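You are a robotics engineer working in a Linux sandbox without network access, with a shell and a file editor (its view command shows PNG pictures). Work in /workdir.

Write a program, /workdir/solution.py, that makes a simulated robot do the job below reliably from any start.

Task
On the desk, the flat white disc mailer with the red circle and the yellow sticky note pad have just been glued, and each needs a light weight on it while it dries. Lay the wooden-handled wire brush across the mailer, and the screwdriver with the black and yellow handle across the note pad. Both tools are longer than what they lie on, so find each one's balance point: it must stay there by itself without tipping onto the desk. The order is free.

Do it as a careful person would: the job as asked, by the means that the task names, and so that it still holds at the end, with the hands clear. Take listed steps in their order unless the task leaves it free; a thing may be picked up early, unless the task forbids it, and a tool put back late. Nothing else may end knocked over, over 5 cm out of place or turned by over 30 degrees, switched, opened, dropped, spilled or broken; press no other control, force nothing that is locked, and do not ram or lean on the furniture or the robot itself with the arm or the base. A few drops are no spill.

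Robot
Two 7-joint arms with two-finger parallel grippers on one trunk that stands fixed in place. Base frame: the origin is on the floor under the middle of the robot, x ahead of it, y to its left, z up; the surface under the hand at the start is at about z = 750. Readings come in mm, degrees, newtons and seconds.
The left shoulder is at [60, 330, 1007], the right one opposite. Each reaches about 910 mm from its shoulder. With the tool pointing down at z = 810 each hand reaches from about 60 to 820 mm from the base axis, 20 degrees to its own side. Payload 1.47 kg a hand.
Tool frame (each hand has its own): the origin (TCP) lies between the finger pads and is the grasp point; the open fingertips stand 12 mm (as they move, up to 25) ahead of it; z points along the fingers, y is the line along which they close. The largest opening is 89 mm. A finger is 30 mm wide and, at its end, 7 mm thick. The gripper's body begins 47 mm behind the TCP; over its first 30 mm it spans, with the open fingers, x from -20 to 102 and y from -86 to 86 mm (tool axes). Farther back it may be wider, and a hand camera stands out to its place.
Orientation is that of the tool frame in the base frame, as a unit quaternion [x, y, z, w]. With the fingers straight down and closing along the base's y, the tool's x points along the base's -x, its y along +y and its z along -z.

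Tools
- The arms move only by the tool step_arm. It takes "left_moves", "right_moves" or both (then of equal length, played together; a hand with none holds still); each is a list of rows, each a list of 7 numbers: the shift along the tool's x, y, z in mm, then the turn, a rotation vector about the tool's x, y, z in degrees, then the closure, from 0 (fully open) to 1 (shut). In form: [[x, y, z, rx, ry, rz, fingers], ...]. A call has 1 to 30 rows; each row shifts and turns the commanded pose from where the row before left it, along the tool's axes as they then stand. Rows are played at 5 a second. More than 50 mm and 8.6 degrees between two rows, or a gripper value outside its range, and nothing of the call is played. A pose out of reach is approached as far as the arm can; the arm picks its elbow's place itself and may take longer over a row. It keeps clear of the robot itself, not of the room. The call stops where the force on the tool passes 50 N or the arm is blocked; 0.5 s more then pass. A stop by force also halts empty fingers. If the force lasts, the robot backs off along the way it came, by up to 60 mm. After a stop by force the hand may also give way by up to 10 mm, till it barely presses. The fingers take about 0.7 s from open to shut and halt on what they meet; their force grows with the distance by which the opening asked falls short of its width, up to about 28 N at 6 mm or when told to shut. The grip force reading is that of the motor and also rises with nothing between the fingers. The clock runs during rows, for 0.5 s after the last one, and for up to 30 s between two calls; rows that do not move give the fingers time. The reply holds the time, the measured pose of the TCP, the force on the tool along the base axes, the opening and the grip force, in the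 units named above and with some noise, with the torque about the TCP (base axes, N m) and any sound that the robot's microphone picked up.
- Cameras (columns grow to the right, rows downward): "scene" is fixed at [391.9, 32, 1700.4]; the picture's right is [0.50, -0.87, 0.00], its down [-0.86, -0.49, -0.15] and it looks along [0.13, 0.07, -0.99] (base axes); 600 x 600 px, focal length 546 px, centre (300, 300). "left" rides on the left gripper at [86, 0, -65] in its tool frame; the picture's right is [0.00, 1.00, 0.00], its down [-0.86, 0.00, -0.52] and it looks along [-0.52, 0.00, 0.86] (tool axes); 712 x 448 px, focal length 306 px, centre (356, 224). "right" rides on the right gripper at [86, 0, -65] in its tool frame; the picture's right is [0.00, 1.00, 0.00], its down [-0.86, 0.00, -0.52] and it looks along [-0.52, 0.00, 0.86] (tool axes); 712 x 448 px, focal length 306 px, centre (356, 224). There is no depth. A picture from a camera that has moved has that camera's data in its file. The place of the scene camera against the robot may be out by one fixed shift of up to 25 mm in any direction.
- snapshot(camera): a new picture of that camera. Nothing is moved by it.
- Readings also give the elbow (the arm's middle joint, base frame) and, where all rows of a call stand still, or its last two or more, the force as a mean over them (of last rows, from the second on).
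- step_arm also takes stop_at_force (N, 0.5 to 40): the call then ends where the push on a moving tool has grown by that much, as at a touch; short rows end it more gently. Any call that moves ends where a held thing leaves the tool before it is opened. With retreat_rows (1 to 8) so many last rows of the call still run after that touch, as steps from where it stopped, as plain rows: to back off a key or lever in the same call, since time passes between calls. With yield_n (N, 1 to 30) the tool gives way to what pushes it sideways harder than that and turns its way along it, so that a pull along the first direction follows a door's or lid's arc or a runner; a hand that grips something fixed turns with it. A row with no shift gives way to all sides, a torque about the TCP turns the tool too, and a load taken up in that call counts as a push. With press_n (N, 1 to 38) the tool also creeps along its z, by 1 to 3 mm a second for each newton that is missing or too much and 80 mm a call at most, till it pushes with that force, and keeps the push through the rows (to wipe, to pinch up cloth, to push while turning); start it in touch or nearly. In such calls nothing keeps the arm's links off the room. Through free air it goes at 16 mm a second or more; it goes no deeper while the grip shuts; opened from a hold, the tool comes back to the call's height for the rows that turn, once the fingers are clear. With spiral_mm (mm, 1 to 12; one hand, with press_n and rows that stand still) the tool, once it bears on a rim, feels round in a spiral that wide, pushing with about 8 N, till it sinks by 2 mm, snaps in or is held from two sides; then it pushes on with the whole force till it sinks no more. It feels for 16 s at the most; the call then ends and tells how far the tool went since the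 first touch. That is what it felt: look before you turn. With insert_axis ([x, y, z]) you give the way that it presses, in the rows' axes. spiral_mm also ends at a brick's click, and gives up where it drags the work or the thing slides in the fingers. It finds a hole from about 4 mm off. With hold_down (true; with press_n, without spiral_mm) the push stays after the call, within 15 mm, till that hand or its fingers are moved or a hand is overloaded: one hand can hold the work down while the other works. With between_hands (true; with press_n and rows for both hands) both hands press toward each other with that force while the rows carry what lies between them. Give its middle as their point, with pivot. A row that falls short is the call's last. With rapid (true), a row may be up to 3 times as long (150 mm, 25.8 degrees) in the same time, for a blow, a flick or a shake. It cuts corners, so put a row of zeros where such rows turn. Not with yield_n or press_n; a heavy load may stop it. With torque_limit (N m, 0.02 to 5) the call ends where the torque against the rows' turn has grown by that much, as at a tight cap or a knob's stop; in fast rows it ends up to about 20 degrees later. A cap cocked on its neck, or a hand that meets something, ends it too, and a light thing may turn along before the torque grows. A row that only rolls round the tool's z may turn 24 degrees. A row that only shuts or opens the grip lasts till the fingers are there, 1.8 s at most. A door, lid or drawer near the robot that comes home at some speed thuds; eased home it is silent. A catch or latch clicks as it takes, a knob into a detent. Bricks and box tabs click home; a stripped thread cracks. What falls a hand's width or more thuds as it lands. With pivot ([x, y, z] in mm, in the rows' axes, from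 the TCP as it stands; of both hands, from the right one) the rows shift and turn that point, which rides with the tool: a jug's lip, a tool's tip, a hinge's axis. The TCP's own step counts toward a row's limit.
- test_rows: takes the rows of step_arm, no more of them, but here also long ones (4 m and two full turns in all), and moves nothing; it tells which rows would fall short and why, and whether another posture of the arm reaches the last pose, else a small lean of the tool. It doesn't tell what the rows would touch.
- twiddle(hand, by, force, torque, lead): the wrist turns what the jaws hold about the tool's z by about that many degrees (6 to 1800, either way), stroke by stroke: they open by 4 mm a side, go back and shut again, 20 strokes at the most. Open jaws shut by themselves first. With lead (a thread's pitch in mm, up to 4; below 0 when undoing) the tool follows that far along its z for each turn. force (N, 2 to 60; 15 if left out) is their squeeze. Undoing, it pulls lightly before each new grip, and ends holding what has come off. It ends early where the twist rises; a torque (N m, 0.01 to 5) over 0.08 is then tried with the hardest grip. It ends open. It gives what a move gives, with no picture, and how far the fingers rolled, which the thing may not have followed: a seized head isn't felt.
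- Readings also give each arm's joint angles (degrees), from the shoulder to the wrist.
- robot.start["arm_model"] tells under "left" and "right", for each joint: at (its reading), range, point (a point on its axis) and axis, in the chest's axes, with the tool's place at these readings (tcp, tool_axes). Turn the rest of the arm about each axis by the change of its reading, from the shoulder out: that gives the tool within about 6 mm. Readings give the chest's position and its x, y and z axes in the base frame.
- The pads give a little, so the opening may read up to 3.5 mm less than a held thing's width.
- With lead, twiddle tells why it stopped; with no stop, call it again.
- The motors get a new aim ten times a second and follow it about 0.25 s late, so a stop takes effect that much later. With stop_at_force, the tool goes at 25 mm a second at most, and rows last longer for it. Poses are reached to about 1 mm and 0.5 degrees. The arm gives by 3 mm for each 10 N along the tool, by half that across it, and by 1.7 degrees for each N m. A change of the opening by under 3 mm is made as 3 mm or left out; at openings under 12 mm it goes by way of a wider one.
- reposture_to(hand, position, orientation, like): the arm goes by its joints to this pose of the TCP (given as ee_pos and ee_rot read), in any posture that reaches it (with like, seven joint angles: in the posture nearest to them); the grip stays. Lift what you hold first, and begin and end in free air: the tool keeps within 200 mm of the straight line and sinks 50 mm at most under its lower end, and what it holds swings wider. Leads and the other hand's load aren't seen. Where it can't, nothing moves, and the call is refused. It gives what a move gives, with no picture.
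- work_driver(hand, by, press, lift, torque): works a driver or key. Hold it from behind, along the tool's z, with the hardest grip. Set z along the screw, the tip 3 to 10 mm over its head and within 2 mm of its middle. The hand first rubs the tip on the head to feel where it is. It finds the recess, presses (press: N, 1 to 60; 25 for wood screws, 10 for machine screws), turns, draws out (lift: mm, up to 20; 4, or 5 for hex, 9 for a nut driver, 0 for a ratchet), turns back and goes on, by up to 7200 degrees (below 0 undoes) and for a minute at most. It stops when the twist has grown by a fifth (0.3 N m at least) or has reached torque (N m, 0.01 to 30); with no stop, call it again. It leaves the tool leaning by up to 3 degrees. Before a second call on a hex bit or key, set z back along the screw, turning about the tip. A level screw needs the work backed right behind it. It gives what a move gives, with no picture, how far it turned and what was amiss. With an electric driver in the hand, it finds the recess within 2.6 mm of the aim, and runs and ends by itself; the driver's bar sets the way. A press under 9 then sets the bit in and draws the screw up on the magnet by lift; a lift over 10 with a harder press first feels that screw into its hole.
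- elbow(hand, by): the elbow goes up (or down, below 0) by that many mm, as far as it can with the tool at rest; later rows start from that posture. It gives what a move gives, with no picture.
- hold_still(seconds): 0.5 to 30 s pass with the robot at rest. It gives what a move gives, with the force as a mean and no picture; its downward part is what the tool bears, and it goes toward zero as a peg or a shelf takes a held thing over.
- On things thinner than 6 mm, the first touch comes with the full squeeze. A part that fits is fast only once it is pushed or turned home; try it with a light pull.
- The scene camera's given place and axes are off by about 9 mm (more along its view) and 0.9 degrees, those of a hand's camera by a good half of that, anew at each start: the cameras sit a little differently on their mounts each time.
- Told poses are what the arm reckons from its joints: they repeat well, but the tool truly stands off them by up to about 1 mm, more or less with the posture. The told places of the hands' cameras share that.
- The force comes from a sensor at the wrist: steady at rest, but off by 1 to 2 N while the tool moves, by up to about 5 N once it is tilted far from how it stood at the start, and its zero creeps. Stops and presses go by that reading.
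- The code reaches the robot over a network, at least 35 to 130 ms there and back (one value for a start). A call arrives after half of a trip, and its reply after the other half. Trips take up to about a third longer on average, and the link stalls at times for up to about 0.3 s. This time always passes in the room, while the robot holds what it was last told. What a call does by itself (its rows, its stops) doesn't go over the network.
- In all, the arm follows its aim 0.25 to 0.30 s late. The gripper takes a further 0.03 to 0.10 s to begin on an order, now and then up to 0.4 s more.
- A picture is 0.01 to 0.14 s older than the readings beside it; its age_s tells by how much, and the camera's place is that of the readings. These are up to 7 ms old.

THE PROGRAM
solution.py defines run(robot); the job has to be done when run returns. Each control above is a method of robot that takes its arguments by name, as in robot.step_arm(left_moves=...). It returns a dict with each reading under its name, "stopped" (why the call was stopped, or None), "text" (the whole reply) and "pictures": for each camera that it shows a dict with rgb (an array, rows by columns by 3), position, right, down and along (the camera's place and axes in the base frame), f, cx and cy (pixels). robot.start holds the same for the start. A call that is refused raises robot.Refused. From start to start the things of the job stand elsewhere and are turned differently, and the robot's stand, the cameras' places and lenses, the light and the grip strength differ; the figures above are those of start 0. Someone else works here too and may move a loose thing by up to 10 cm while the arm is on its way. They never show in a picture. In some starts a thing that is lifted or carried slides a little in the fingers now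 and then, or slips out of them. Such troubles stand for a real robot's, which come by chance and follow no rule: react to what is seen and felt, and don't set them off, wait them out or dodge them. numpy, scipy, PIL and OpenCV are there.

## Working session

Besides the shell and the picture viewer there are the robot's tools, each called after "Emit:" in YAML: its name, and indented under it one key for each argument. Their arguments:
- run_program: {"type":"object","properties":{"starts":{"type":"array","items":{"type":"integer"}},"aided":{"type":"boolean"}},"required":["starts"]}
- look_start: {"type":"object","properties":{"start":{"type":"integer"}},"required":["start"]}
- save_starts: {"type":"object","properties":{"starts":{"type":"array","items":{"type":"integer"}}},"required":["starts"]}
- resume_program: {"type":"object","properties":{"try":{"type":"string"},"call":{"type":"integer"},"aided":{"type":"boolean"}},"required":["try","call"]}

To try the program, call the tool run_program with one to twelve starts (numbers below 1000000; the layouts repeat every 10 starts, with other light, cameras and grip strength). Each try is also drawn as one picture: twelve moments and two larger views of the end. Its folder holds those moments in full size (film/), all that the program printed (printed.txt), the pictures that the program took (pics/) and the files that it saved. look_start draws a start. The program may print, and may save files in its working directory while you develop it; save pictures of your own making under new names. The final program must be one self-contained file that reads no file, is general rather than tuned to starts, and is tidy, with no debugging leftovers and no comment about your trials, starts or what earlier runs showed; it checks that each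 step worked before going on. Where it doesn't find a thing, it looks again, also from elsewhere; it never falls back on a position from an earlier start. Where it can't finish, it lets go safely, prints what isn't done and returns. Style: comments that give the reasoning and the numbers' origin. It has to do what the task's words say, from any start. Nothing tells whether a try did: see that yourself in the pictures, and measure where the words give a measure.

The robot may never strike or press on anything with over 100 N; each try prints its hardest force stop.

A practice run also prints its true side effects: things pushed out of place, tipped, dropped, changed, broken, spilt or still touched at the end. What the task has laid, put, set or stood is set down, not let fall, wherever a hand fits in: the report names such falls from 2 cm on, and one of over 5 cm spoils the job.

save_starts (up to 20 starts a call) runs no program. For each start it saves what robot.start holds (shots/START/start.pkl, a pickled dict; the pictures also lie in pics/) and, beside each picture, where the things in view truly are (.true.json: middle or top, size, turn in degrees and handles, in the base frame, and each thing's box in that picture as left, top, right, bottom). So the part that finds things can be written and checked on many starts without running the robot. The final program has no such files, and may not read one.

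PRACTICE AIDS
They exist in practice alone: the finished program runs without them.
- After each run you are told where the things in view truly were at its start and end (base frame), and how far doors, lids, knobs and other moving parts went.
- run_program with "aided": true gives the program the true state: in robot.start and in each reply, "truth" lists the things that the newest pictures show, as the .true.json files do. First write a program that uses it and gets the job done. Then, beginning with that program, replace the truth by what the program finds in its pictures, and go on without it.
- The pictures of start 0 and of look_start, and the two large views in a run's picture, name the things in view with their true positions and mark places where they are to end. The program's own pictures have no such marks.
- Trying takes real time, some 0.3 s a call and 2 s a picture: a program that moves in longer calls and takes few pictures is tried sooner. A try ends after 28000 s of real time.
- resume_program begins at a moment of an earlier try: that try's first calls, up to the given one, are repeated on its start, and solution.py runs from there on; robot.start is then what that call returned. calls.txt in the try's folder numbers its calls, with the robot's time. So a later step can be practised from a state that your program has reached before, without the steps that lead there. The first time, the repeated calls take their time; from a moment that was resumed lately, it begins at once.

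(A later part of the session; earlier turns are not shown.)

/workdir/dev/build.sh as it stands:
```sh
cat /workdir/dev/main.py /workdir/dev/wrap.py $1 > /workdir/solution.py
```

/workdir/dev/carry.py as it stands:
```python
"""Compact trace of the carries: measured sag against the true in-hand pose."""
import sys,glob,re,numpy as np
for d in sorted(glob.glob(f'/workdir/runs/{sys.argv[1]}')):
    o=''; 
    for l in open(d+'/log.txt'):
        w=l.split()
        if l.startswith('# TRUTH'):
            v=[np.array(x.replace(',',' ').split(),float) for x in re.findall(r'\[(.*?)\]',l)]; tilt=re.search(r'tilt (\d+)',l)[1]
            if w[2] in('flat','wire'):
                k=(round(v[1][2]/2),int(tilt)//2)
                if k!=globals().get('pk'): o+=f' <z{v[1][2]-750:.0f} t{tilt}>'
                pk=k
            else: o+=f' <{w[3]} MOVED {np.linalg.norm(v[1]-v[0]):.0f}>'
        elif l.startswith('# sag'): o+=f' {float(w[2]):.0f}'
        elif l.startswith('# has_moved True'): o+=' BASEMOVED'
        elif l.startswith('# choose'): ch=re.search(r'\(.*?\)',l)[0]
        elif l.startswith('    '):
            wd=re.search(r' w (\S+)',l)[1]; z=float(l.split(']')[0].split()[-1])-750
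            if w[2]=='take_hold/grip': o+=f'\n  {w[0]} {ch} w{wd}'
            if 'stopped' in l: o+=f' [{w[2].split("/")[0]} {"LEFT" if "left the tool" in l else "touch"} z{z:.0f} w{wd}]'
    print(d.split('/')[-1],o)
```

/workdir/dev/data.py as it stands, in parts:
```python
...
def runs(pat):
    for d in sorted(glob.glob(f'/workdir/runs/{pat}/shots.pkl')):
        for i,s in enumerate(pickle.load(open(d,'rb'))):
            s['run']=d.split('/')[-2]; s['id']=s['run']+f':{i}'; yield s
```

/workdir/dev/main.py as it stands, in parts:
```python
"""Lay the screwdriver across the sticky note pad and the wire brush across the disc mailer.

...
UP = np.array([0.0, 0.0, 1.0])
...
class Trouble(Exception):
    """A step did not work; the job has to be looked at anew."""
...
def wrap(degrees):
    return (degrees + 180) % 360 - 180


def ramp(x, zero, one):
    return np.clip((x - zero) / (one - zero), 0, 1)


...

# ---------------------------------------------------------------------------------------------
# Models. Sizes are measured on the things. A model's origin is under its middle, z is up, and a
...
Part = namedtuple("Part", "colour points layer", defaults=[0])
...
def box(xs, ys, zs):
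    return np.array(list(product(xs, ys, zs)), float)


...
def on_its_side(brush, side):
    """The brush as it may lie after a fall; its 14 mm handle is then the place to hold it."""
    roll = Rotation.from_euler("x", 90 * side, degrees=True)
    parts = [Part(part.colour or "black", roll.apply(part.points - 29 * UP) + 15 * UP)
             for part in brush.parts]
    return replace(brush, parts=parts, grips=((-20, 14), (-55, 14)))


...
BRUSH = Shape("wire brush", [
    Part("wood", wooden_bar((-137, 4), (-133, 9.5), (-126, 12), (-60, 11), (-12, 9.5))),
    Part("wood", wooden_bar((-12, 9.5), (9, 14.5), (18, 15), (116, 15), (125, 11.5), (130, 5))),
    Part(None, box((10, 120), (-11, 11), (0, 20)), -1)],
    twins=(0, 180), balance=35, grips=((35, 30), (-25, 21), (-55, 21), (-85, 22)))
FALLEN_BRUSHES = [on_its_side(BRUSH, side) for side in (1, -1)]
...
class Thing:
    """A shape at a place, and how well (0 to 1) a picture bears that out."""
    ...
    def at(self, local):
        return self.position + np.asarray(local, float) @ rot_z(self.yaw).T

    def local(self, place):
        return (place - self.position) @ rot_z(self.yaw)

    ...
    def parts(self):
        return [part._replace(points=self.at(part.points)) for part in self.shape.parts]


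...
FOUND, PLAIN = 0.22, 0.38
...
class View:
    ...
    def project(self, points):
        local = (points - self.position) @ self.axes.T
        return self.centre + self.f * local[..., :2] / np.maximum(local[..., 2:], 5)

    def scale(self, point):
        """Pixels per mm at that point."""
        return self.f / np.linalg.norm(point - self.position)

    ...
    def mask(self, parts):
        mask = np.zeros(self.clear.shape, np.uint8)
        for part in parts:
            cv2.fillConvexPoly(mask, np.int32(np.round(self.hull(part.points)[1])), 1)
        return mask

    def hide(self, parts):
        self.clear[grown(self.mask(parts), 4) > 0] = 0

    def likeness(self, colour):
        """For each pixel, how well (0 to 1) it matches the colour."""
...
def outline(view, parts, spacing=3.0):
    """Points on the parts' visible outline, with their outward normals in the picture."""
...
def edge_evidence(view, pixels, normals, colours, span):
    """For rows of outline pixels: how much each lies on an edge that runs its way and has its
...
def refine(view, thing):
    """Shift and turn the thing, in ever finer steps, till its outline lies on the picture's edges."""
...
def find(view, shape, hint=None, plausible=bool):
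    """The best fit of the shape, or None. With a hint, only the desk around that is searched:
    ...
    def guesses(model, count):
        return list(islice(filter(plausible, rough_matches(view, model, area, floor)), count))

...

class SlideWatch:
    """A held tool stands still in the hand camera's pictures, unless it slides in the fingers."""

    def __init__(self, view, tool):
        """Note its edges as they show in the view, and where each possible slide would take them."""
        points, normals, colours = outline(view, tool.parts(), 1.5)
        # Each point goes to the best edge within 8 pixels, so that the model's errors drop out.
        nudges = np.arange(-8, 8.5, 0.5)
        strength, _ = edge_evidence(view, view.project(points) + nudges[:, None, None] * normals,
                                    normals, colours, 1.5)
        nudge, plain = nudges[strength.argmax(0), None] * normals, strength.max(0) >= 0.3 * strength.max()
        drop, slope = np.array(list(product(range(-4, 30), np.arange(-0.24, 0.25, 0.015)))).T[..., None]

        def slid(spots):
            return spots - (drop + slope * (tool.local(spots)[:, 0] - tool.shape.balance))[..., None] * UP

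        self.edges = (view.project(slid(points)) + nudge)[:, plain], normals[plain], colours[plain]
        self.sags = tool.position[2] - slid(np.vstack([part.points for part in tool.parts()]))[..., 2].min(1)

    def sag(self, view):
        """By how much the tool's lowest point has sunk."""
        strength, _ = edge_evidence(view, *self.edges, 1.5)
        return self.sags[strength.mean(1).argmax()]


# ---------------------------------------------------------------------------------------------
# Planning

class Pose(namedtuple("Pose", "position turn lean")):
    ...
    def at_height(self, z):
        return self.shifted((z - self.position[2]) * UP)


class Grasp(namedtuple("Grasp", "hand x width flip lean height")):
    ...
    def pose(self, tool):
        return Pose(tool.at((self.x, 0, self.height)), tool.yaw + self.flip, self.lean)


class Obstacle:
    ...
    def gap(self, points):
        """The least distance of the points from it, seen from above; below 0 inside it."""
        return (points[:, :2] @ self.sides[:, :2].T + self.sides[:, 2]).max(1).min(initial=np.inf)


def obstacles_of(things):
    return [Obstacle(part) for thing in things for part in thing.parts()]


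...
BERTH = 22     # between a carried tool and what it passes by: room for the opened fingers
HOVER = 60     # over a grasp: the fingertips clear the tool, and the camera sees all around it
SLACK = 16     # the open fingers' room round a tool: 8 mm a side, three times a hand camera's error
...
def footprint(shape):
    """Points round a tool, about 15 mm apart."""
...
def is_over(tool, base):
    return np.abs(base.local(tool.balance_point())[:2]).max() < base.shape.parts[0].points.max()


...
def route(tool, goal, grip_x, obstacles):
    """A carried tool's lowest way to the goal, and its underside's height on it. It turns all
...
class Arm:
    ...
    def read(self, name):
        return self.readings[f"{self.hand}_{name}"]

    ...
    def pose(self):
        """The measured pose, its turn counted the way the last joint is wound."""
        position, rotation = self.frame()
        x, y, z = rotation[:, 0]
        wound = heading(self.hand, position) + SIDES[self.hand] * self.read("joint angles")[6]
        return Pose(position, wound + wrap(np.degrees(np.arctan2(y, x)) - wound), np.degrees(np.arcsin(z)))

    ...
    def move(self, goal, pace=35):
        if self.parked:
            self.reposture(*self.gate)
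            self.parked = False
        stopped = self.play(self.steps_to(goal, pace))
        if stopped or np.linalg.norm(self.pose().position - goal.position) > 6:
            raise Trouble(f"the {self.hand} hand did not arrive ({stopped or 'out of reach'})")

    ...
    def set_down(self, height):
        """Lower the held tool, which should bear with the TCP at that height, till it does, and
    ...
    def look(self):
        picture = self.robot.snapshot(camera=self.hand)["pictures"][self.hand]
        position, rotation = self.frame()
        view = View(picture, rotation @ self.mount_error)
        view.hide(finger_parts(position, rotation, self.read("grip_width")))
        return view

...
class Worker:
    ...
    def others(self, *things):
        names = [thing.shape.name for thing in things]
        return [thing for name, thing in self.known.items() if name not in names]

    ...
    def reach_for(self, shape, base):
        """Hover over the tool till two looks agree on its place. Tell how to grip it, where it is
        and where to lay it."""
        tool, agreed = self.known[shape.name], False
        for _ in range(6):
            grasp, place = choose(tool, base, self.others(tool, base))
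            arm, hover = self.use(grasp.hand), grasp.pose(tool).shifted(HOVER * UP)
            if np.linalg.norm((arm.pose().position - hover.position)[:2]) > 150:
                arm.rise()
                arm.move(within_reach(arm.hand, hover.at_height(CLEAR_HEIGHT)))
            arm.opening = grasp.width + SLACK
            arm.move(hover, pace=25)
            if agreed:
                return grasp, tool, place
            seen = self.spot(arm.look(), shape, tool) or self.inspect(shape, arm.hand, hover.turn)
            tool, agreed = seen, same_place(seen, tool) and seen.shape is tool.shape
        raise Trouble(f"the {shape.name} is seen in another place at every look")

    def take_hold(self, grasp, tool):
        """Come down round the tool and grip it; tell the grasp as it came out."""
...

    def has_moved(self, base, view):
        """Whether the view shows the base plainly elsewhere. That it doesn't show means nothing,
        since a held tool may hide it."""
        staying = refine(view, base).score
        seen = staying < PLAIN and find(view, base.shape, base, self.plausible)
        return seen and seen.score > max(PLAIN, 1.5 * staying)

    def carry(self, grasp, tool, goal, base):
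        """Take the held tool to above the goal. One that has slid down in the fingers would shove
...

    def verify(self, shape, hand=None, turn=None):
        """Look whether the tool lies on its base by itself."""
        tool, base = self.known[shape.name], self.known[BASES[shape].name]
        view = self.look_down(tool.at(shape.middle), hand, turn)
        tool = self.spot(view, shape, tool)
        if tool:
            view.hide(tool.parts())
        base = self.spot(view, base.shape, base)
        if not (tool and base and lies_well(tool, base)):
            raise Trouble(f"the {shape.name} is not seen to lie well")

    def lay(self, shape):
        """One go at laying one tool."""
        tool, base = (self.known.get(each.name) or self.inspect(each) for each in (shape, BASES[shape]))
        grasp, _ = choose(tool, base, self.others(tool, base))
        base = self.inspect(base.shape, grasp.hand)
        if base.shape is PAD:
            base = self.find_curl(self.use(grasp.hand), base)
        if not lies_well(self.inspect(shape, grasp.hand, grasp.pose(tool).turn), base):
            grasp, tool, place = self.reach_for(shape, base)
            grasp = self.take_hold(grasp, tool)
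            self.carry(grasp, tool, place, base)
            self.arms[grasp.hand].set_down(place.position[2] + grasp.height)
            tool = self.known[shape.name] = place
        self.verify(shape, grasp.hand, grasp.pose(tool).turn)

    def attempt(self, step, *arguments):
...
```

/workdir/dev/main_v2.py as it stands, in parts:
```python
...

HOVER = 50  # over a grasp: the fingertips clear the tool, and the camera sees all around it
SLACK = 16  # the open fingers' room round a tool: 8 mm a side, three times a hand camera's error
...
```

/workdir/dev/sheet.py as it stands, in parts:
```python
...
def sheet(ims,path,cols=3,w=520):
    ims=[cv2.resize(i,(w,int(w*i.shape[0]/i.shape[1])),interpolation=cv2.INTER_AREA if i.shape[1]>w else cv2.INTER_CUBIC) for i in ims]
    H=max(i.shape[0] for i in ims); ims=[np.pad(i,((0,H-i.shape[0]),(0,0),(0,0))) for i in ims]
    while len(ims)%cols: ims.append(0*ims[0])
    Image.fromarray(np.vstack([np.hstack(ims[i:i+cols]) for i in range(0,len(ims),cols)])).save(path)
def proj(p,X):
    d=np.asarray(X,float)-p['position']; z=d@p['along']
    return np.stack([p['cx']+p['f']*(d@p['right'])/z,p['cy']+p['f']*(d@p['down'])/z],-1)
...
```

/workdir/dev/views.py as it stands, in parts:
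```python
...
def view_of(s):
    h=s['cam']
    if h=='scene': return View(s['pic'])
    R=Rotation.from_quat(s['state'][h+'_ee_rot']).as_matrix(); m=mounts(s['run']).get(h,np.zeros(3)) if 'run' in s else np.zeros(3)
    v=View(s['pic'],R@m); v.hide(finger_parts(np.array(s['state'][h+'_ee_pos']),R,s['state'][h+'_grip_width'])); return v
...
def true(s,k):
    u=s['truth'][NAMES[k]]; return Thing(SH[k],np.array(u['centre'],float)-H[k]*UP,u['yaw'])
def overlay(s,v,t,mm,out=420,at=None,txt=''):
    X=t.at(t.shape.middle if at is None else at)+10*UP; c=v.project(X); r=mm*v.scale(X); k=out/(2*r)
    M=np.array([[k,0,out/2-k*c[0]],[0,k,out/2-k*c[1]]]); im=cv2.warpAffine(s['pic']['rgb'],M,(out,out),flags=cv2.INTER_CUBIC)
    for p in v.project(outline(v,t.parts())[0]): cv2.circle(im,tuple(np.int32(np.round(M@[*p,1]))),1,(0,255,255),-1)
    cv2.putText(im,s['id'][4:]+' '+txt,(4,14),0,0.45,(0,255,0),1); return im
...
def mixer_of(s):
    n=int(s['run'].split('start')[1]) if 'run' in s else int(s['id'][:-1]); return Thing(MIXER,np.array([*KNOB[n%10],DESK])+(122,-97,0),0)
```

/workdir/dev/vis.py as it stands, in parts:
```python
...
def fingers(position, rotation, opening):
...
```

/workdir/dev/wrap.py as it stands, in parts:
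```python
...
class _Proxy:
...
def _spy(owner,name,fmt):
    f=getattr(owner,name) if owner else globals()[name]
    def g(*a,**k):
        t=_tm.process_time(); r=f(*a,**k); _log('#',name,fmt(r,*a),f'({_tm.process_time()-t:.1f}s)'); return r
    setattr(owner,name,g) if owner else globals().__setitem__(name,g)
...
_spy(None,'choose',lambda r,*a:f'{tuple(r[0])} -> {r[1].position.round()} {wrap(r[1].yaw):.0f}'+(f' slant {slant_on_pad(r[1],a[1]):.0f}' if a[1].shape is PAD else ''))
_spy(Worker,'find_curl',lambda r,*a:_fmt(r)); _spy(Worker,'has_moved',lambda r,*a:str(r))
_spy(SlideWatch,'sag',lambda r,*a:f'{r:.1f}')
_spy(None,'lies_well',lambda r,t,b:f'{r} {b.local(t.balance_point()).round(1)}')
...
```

```bash
cd /workdir; cat > /tmp/ed.py <<'E'
class Ed:
    def __init__(s,p='/workdir/dev/main.py'): s.p=p; s.s=open(p).read()
    def rep(s,a,b,n=1):
        assert s.s.count(a)==n,(a,s.s.count(a)); s.s=s.s.replace(a,b)
    def between(s,a,b,new):
        i=s.s.index(a); j=s.s.index(b,i); s.s=s.s[:i]+new+s.s[j:]
    def save(s): open(s.p,'w').write(s.s)
E
cp /tmp/ed.py dev/ed.py; cat > /tmp/e.py <<'E'
from ed import Ed
e=Ed()
e.between('class SlideWatch','# -------','''class SlideWatch:
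    """A held tool stands still in the hand camera's pictures, unless it slides in the fingers.
    `drop` is how far it has sunk between them, `sag` how far its lowest point has."""

    def __init__(self, view, tool, grip_x):
        """Note its edges as they show in the view, and where each possible slide would take them."""
        points, normals, colours = outline(view, tool.parts(), 1.5)
        # Each point goes to the best edge within 8 pixels, so that the model's errors drop out.
        nudges = np.arange(-8, 8.5, 0.5)[:, None, None]
        strength, _ = edge_evidence(view, view.project(points) + nudges * normals, normals, colours, 1.5)
        nudge, plain = nudges[strength.argmax(0), 0] * normals, strength.max(0) >= 0.3 * strength.max()
        drops, slopes = np.array(list(product(range(-4, 30), np.arange(-0.3, 0.31, 0.015)))).T

        def slid(spots):
            sinking = drops[:, None] + np.outer(slopes, tool.local(spots)[:, 0] - grip_x)
            return spots - sinking[..., None] * UP

        self.edges = (view.project(slid(points)) + nudge)[:, plain], normals[plain], colours[plain]
        lowest = slid(np.vstack([part.points for part in tool.parts()]))[..., 2].min(1)
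        self.slides = np.c_[drops, tool.position[2] - lowest]
        self.drop = self.sag = 0.0

    def update(self, view):
        strength, _ = edge_evidence(view, *self.edges, 1.5)
        self.drop, self.sag = self.slides[strength.mean(1).argmax()]


''')
e.rep('HOVER = 60 ','HOVER = 50 ')
e.between('    def has_moved(','    def verify(','''    def carry(self, grasp, tool, goal, watch):
        """Take the held tool to above the goal, and return the view from there. A tool that has
        slid down would shove light things along unfelt, so near them it is looked at after each
        step, and raised by as much as it sags."""
        arm, rim, obstacles = self.arms[grasp.hand], footprint(tool.shape), obstacles_of(self.others(tool))
        legs, height = route(tool, goal, grasp.x, obstacles)

        def in_the_open(stop):
            return all(obstacle.top > height or obstacle.gap(stop.at(rim)) > BERTH for obstacle in obstacles)

        stops = [stop for leg in legs for stop, after in zip(leg, leg[1:] + [None])
                 if after is None or not in_the_open(after)]
        for stop in [tool] + stops:
            lifted = replace(stop, position=np.array([*stop.position[:2], height + watch.sag]))
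            arm.move(grasp.pose(lifted), pace=7 if stop is tool else 14)
            self.known[tool.shape.name] = stop
            view = arm.look()
            watch.update(view)
            # Past a drop of 14 the pads hold only its top edge. A lesser slide calls for a new grip
            # only in the open: put down half on a base, the brush would topple.
            if (abs(arm.read("grip_width") - grasp.width) > 5 or watch.drop > 14
                    or watch.sag > (6 if in_the_open(stop) else 30)):
                raise Trouble(f"the {tool.shape.name} slid in the fingers")
            if height + watch.sag > lifted.position[2] + 2:
                arm.move(grasp.pose(lifted).at_height(height + watch.sag + grasp.height), pace=7)
        view.hide(lifted.parts())
        return view

    def bring(self, grasp, tool, place, base):
        """Carry the tool to its place, following the base if that shows plainly elsewhere, and set
        it down. That the base doesn't show means nothing, since the tool may hide it."""
        arm = self.arms[grasp.hand]
        watch = SlideWatch(arm.look(), tool, grasp.x)
        for _ in range(3):
            view = self.carry(grasp, tool, place, watch)
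            seen = is_over(place, base) and find(view, base.shape, base, self.plausible)
            if not seen or seen.score < max(PLAIN, 1.5 * refine(view, base).score):
                break
            tool, place = place, replace(place, position=place.position + seen.position - base.position)
            base = self.known[base.shape.name] = seen
        arm.set_down(place.position[2] + grasp.height)

''')
e.rep('''            grasp = self.take_hold(grasp, tool)
            self.carry(grasp, tool, place, base)
            self.arms[grasp.hand].set_down(place.position[2] + grasp.height)
            tool = self.known[shape.name] = place
        self.verify(shape, grasp.hand, grasp.pose(tool).turn)
''','''            self.bring(self.take_hold(grasp, tool), tool, place, base)
        self.verify(shape, grasp.hand, grasp.pose(self.known[shape.name]).turn)
''')
e.save()
w=Ed('/workdir/dev/wrap.py')
w.rep("; _spy(Worker,'has_moved',lambda r,*a:str(r))\n_spy(SlideWatch,'sag',lambda r,*a:f'{r:.1f}')","\n_spy(SlideWatch,'update',lambda r,w,v:f'{w.sag:.1f} {w.drop:.0f}')"); w.save()
c=Ed('/workdir/dev/carry.py'); c.rep("l.startswith('# sag'): o+=f' {float(w[2]):.0f}'","l.startswith('# update'): o+='.' if abs(float(w[2]))<1.5 else f' {float(w[2]):.0f}/{w[3]}'")
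c.rep("k=(round(v[1][2]/2),int(tilt)//2)\n                if k!=globals().get('pk'): o+=f' <z{v[1][2]-750:.0f} t{tilt}>'\n                pk=k","k=np.array((v[1][2],int(tilt)))\n                if np.abs(k-globals().get('pk',0)).max()>2: o+=f' <z{v[1][2]-750:.0f} t{tilt}>'; pk=k"); c.save()
E
cd /tmp && python3 e.py && cd /workdir && sh dev/build.sh; cat dev/t_find.py
```

```text
import sys; sys.path.insert(0,'/workdir/dev')
import main; from views import *
from multiprocessing import Pool
cv2.setNumThreads(1); main.FOUND=0.0
k=sys.argv[1]; S=[s for p in sys.argv[2].split(',') for s in (runs(p) if p!='st' else (x for x in starts() if x['cam']=='scene'))][::int(sys.argv[3]) if len(sys.argv)>3 else 1]
def one(i):
    s=S[i]; v=view_of(s); t=true(s,k); sc=s['cam']=='scene'
    if 'bring' in s['tag'] and k in('screwdriver','brush'): return None
    if not sc:
        for o in ('screwdriver','brush'):
            if k in('pad','mailer') and true(s,o).position[2]>753: v.hide(true(s,o).parts())
    p=v.project(outline(v,t.parts())[0]); vis=sample(v.clear,p[None]).mean()
    f=find(v,t.shape,Thing(t.shape,t.position+(25,-20,0),t.yaw+10) if not sc else None) if vis>0.15 else None
    ok=f is not None and np.linalg.norm(f.position-t.position)<(55 if sc else 12) and (k in('pad','mailer') or abs(wrap(f.yaw-t.yaw))<6)
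    v.hide([q for q in (f if ok else t).parts() if q.colour]); v.likenesses={}; g=find(v,t.shape)
    return s['id'],s['tag'].split('/')[0],round(float(vis),2),ok,round(f.score,2) if f else 0,round(g.score,2) if g else 0,None if not g else g.at(g.shape.middle)[:2].round().tolist()
with Pool(2) as P: R=[r for r in P.map(one,range(len(S))) if r]
V=[r for r in R if r[2]>0.8]
print(k,'visible',len(V),'wrong',[r[:5] for r in V if not r[3]]); print(' true pct',np.percentile([r[4] for r in V if r[3]],[0,5,25,50]).round(2),[(r[0],r[1],r[4]) for r in sorted(V,key=lambda r:r[4])[:6]])
print(' partial',[(r[0][4:],r[2],r[3],r[4]) for r in R if 0.15<r[2]<=0.8 and r[1] in('bring','verify')][:25])
print(' false pct',np.percentile([r[5] for r in R],[50,90,99]).round(2),[(r[0],r[5],r[6]) for r in sorted(R,key=lambda r:-r[5])[:6]])
```

```bash
cd /workdir; cat > dev/t_fallen.py <<'E'
import sys; sys.path.insert(0,'/workdir/dev')
import main; from views import *
from multiprocessing import Pool
cv2.setNumThreads(1); main.FOUND=0.0
S=[];seen=set();F=[]
for s in runs('0[01]*'):
    u=s['truth'].get('wire brush')
    if not u or s['run'][:3]<'006' or 'bring' in s['tag'] or 'carry' in s['tag'] or 'mount' in s['tag']: continue
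    key=(s['run'],s['cam'],tuple(np.round(np.array(u['centre'])/6)),tuple(np.round(np.array(s['pic']['position'])/20)))
    if key in seen: continue
    seen.add(key)
    if u['tilt']>10:
        p=proj(s['pic'],u['centre'])
        if s['cam']=='scene' or (abs(p[0]-356)<90 and 0<p[1]<400): S.append(s)
    if s['cam']=='scene' or 'inspect' in s['tag']: F.append(s)
def one(i):
    s=S[i]; v=view_of(s); t=true(s,'brush'); sc=s['cam']=='scene'; u=s['truth']['wire brush']
    t.position[2]=762 if u['centre'][2]>774 else 750
    f=find(v,BRUSH,Thing(BRUSH,t.position+(25,-20,0),t.yaw+10) if not sc else None)
    return s['id'][1:],s['tag'].split('/')[0][:6],u['tilt'],int(u['centre'][2]-750),([BRUSH]+FALLEN_BRUSHES).index(f.shape),t.local(f.position)[:2].round().astype(int).tolist(),round(wrap(f.yaw-t.yaw)),round(f.score,2)
def false(i):
    s=F[i]; v=view_of(s); t=true(s,'brush'); v.hide([Part(None,t.at(box((-165,160),(-50,50),(0,40))))]); v.hide(true(s,'screwdriver').parts())
    w=Worker.__new__(Worker); w.known={'mixer':mixer_of(s)}; g=find(v,BRUSH,None,w.plausible)
    return (round(g.score,2),s['id'],([BRUSH]+FALLEN_BRUSHES).index(g.shape),g.position[:2].round().tolist()) if g else (0,)
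with Pool(2) as P:
    for r in P.map(one,range(len(S))): print(*r)
    if len(sys.argv)>1:
        R=P.map(false,range(0,len(F),int(sys.argv[1]))); print(len(R),np.percentile([r[0] for r in R],[50,90]),sorted(R)[::-1][:8])
E
time python3 dev/t_fallen.py 8; nproc
```

```text
09_start12:16 survey 83 14 1 [6, 7] -1 0.32
09_start12:18 inspec 83 14 1 [2, -8] 0 0.4
09_start12:19 pick_u 83 14 2 [-2, -9] -177 0.34
09_start12:21 verify 83 26 1 [0, -8] -1 0.34
09_start12:22 survey 83 26 1 [6, 8] -1 0.31
09_start13:14 survey 84 19 1 [-10, -17] 1 0.33
09_start13:24 inspec 84 19 1 [-4, -7] 0 0.31
09_start13:25 pick_u 84 19 2 [-22, -8] -177 0.28
09_start13:26 pick_u 84 19 2 [-23, -8] -177 0.3
09_start13:27 survey 84 19 1 [-10, -17] 0 0.37
09_start13:29 inspec 84 19 1 [-5, -7] 0 0.31
09_start13:30 pick_u 84 19 2 [-31, -9] -177 0.26
09_start13:36 verify 83 14 1 [0, -7] -1 0.4
09_start13:37 survey 83 14 1 [-13, -17] 0 0.43
09_start13:39 inspec 83 14 1 [-1, -7] -1 0.39
09_start13:40 pick_u 83 14 1 [-71, -8] 179 0.27
09_start13:42 verify 83 26 2 [-6, -8] -178 0.3
09_start13:43 survey 83 26 2 [-170, -417] -108 0.29
09_start13:45 inspec 83 26 1 [1, -8] 0 0.23
09_start13:52 inspec 83 26 2 [-6, -9] -178 0.24
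09_start13:85 inspec 83 26 1 [1, -8] 0 0.22
09_start15:16 survey 149 20 0 [15, -14] 2 0.39
09_start15:24 inspec 149 20 1 [-1, -6] -1 0.27
09_start15:25 inspec 149 20 0 [-2, -3] 1 0.28
09_start15:26 pick_u 149 20 1 [-10, -9] -1 0.18
09_start15:34 pick_u 149 20 1 [-10, -8] -1 0.17
09_start20:17 survey 14 21 0 [10, 12] -2 0.62
09_start20:18 inspec 14 21 0 [1, 1] 4 0.34
09_start20:19 inspec 14 21 0 [5, 1] 0 0.43
09_start20:20 pick_u 14 21 0 [-4, 2] -1 0.42
10_start15:37 survey 83 14 1 [17, -21] 0 0.39
10_start15:39 inspec 83 14 1 [0, -8] 0 0.38
10_start15:40 reach_ 83 14 1 [-1, -8] 0 0.41
10_start15:45 survey 83 14 1 [18, -17] 0 0.39
10_start15:47 inspec 83 14 1 [0, -8] 0 0.32
10_start15:48 reach_ 83 14 1 [-1, -9] 0 0.38
10_start15:57 verify 83 26 1 [0, -9] 0 0.33
10_start15:58 survey 83 26 1 [30, -9] 1 0.38
33 [0.14  0.216] [(0.28, '009_start15:25', 0, [437.0, 202.0]), (0.26, '009_start13:17', 1, [310.0, 86.0]), (0.23, '009_start11:7', 2, [360.0, 17.0]), (0.22, '009_start14:3', 0, [414.0, -297.0]), (0.2, '010_start20:2', 2, [422.0, 135.0]), (0.2, '010_start15:30', 2, [316.0, 62.0]), (0.19, '010_start20:44', 2, [421.0, 134.0]), (0.19, '009_start20:24', 2, [421.0, 134.0])]
2
real	2m36.833s
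user	4m49.232s
sys	0m1.735s
```

```bash
cd /workdir; cat > /tmp/a.py <<'E'
import sys; sys.path.insert(0,'/workdir/dev')
import main; from views import *
ims=[]
for r,ids in (('009_start13',(43,45,52,30,40)),('009_start12',(16,19)),('009_start15',(24,26)),('010_start15',(57,))):
    S=list(runs(r))
    for i in ids:
        s=S[i]; v=view_of(s); t=true(s,'brush'); u=s['truth']['wire brush']; t.position[2]=762 if u['centre'][2]>774 else 750
        f=Thing(FALLEN_BRUSHES[0],t.at((0,-8,0)),t.yaw)
        if s['cam']=='scene': f.position+=(-6,-8,0) if '13' in r else (8,14,0); f=refine(v,f)
        f=refine(v,f)
        ims.append(overlay(s,v,f,170,380,txt='%.2f'%f.score))
        m=(v.mask(f.parts()[2:])>0)&(v.mask(f.parts()[:2])==0)&(v.clear>0); L=np.log(v.rgb[m]+10)
        if m.any(): print(s['id'],np.percentile(L[:,0]-L[:,1],[10,50,90]).round(2),np.percentile(L[:,1]-L[:,2],[10,50,90]).round(2),np.percentile(v.rgb[m][:,1],[10,50,90]).round())
sheet(ims,'/tmp/s.png',5,380)
E
python3 /tmp/a.py
```

```text
009_start13:43 [0.05 0.07 0.14] [0.08 0.11 0.13] [130. 166. 201.]
009_start13:45 [0.03 0.06 0.09] [0.05 0.08 0.1 ] [107. 149. 191.]
009_start13:52 [0.03 0.05 0.15] [0.04 0.08 0.1 ] [135. 180. 225.]
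009_start13:30 [0.03 0.16 0.39] [0.05 0.13 0.28] [ 47.  97. 171.]
009_start13:40 [0.05 0.18 0.41] [0.07 0.14 0.28] [ 28.  74. 127.]
009_start12:16 [0.13 0.23 0.41] [0.09 0.15 0.28] [34. 49. 69.]
009_start12:19 [0.08 0.17 0.36] [0.07 0.13 0.23] [ 6. 35. 67.]
009_start15:24 [0.04 0.11 0.37] [0.06 0.1  0.26] [ 74. 126. 179.]
009_start15:26 [0.07 0.12 0.34] [0.09 0.13 0.29] [ 24.  62. 109.]
010_start15:57 [0.1  0.15 0.34] [0.11 0.14 0.22] [24. 61. 95.]
```

View /tmp/s.png

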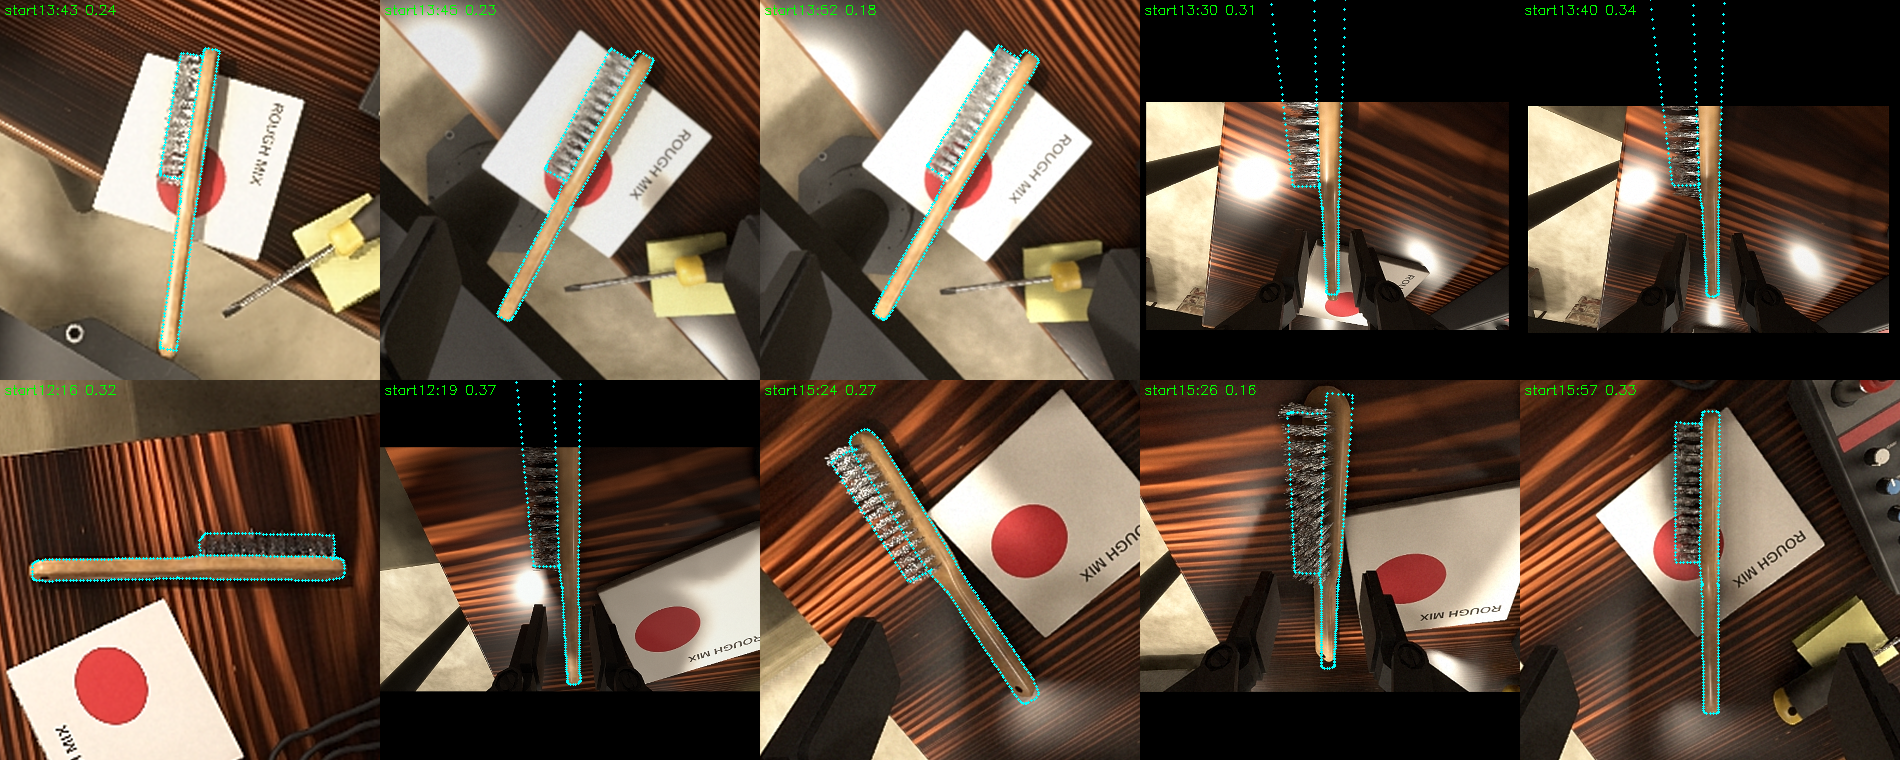

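```bash
cd /workdir; cat > /tmp/e.py <<'E'
from ed import Ed
e=Ed()
e.between('def on_its_side','# The steel shaft','''def fallen(brush, roll, width):
    """The brush on its side or back, as it may lie after a slip; its handle is then that wide."""
    turn = Rotation.from_euler("x", roll, degrees=True)
    rolled = [turn.apply(part.points - 29 * UP) for part in brush.parts]  # about the handle's axis
    parts = [Part(part.colour or "steel", points - np.vstack(rolled)[:, 2].min() * UP, 0 if part.colour else 1)
             for part, points in zip(brush.parts, rolled)]
    return replace(brush, parts=parts, grips=((-20, width), (-55, width)))


''')
e.rep('[on_its_side(BRUSH, side) for side in (1, -1)]','[fallen(BRUSH, 85, 14), fallen(BRUSH, -85, 14), fallen(BRUSH, 180, 21)]')
e.rep('[guess for fallen in FALLEN_BRUSHES for guess in guesses(fallen, 2)]','[guess for model in FALLEN_BRUSHES for guess in guesses(model, 2)]')
e.rep('''    "wood": ((0.20''','''    "steel": ((-0.03, 0.25), (0.0, 0.20), (10, 255)),
    "wood": ((0.20''')
e.rep('''ramp(green, 1.3 * g1, g1))
''','''ramp(green, 1.3 * g1, g1))
            if colour == "steel":  # wires are speckled, unlike the other grey things
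                smooth = cv2.GaussianBlur(logs[..., 1], (0, 0), 1.5)
                speckle = cv2.GaussianBlur(np.abs(logs[..., 1] - smooth), (0, 0), 2)
                self.likenesses[colour] *= ramp(speckle, 0, 0.05)
''')
e.rep('''        if part.colour is None:
            continue''','''        if part.colour in (None, "steel"):  # bristles have no sharp edge
            continue''')
e.save()
E
cd /tmp && python3 e.py && cd /workdir && time python3 dev/t_fallen.py 8
```

```text
09_start12:16 survey 83 14 1 [4, 7] -1 0.42
09_start12:18 inspec 83 14 1 [0, -9] 0 0.42
09_start12:19 pick_u 83 14 1 [3, -9] 0 0.43
09_start12:21 verify 83 26 1 [1, -8] 0 0.36
09_start12:22 survey 83 26 2 [7, 9] 2 0.39
09_start13:14 survey 84 19 1 [-9, -17] 1 0.45
09_start13:24 inspec 84 19 1 [-4, -8] 0 0.42
09_start13:25 pick_u 84 19 2 [53, -5] 3 0.5
09_start13:26 pick_u 84 19 2 [84, -4] 3 0.41
09_start13:27 survey 84 19 1 [-8, -17] 1 0.44
09_start13:29 inspec 84 19 1 [-5, -8] 0 0.39
09_start13:30 pick_u 84 19 2 [63, -5] 3 0.47
09_start13:36 verify 83 14 1 [0, -8] -1 0.45
09_start13:37 survey 83 14 1 [-10, -17] 0 0.53
09_start13:39 inspec 83 14 1 [0, -7] -1 0.48
09_start13:40 pick_u 83 14 1 [-3, -8] 0 0.38
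09_start13:42 verify 83 26 1 [2, -8] 0 0.37
09_start13:43 survey 83 26 1 [-14, -24] 0 0.37
09_start13:45 inspec 83 26 1 [1, -8] 0 0.34
09_start13:52 inspec 83 26 1 [1, -9] 0 0.36
09_start13:85 inspec 83 26 1 [2, -8] 0 0.4
09_start15:16 survey 149 20 0 [15, -14] 2 0.39
09_start15:24 inspec 149 20 1 [-1, -7] -1 0.39
09_start15:25 inspec 149 20 3 [0, -4] 1 0.32
09_start15:26 pick_u 149 20 2 [105, -10] -179 0.25
09_start15:34 pick_u 149 20 3 [-10, -4] 1 0.26
09_start20:17 survey 14 21 0 [10, 12] -2 0.62
09_start20:18 inspec 14 21 0 [1, 1] 4 0.34
09_start20:19 inspec 14 21 0 [5, 1] 0 0.43
09_start20:20 pick_u 14 21 0 [-4, 2] -1 0.42
10_start15:37 survey 83 14 1 [17, -20] 0 0.47
10_start15:39 inspec 83 14 1 [-1, -9] 0 0.44
10_start15:40 reach_ 83 14 1 [-28, -8] 0 0.33
10_start15:45 survey 83 14 1 [19, -17] 0 0.47
10_start15:47 inspec 83 14 1 [-1, -9] 0 0.4
10_start15:48 reach_ 83 14 2 [93, -7] 2 0.45
10_start15:57 verify 83 26 1 [0, -9] 0 0.33
10_start15:58 survey 83 26 1 [28, -10] 1 0.41
33 [0.09  0.168] [(0.28, '009_start15:25', 0, [437.0, 202.0]), (0.22, '009_start14:3', 0, [414.0, -297.0]), (0.17, '009_start11:7', 2, [360.0, -11.0]), (0.17, '006_start0:2', 0, [399.0, 133.0]), (0.16, '009_start20:24', 1, [411.0, 108.0]), (0.15, '010_start15:30', 1, [315.0, -65.0]), (0.14, '010_start20:2', 1, [421.0, 149.0]), (0.14, '009_start19:2', 1, [354.0, -19.0])]
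real	2m31.675s
user	4m46.102s
sys	0m1.239s
```

```bash
cd /workdir; cat > /tmp/e.py <<'E'
from ed import Ed
e=Ed()
e.between('    shares, weights, covered','def refine','''    shares, covered = [], view.clear == 0
    doubt = 30 * view.scale(thing.position) ** 2  # a colour counts once 30 square mm of it show
    for colour in dict.fromkeys(part.colour for part in reversed(parts) if part.colour):
        area = (view.mask([part for part in parts if part.colour == colour]) > 0) & ~covered
        covered |= area
        shares.append(view.likeness(colour)[area].sum() / (area.sum() + doubt))
    return float(edges * np.mean(shares))


''')
e.save()
E
cd /tmp && python3 e.py && cd /workdir && time python3 dev/t_fallen.py | grep "pick_u\|reach\|149\|verify"
```

```text
09_start12:19 pick_u 83 14 1 [3, -9] 0 0.43
09_start12:21 verify 83 26 1 [1, -8] 0 0.35
09_start13:25 pick_u 84 19 1 [-21, -8] 1 0.31
09_start13:26 pick_u 84 19 1 [2, -8] 0 0.39
09_start13:30 pick_u 84 19 1 [-12, -8] 0 0.37
09_start13:36 verify 83 14 1 [0, -8] -1 0.45
09_start13:40 pick_u 83 14 1 [-3, -8] 0 0.38
09_start13:42 verify 83 26 1 [2, -8] 0 0.37
09_start15:16 survey 149 20 0 [15, -14] 2 0.38
09_start15:24 inspec 149 20 1 [-1, -7] -1 0.38
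09_start15:25 inspec 149 20 3 [0, -4] 1 0.31
09_start15:26 pick_u 149 20 2 [105, -10] -179 0.25
09_start15:34 pick_u 149 20 3 [-10, -4] 1 0.26
09_start20:20 pick_u 14 21 0 [-4, 2] -1 0.42
10_start15:40 reach_ 83 14 1 [-28, -8] 0 0.33
10_start15:48 reach_ 83 14 1 [2, -9] 0 0.4
10_start15:57 verify 83 26 1 [0, -9] 0 0.33
real	1m9.608s
user	2m13.067s
sys	0m1.101s
```

```bash
cd /workdir; sed -i 's/same_place(seen, tool) and seen.shape is tool.shape/same_place(seen, tool) and seen.shape.grips == tool.shape.grips/' dev/main.py; sh dev/build.sh; cp dev/main.py dev/main_v3.py
```

```text
(no output)
```

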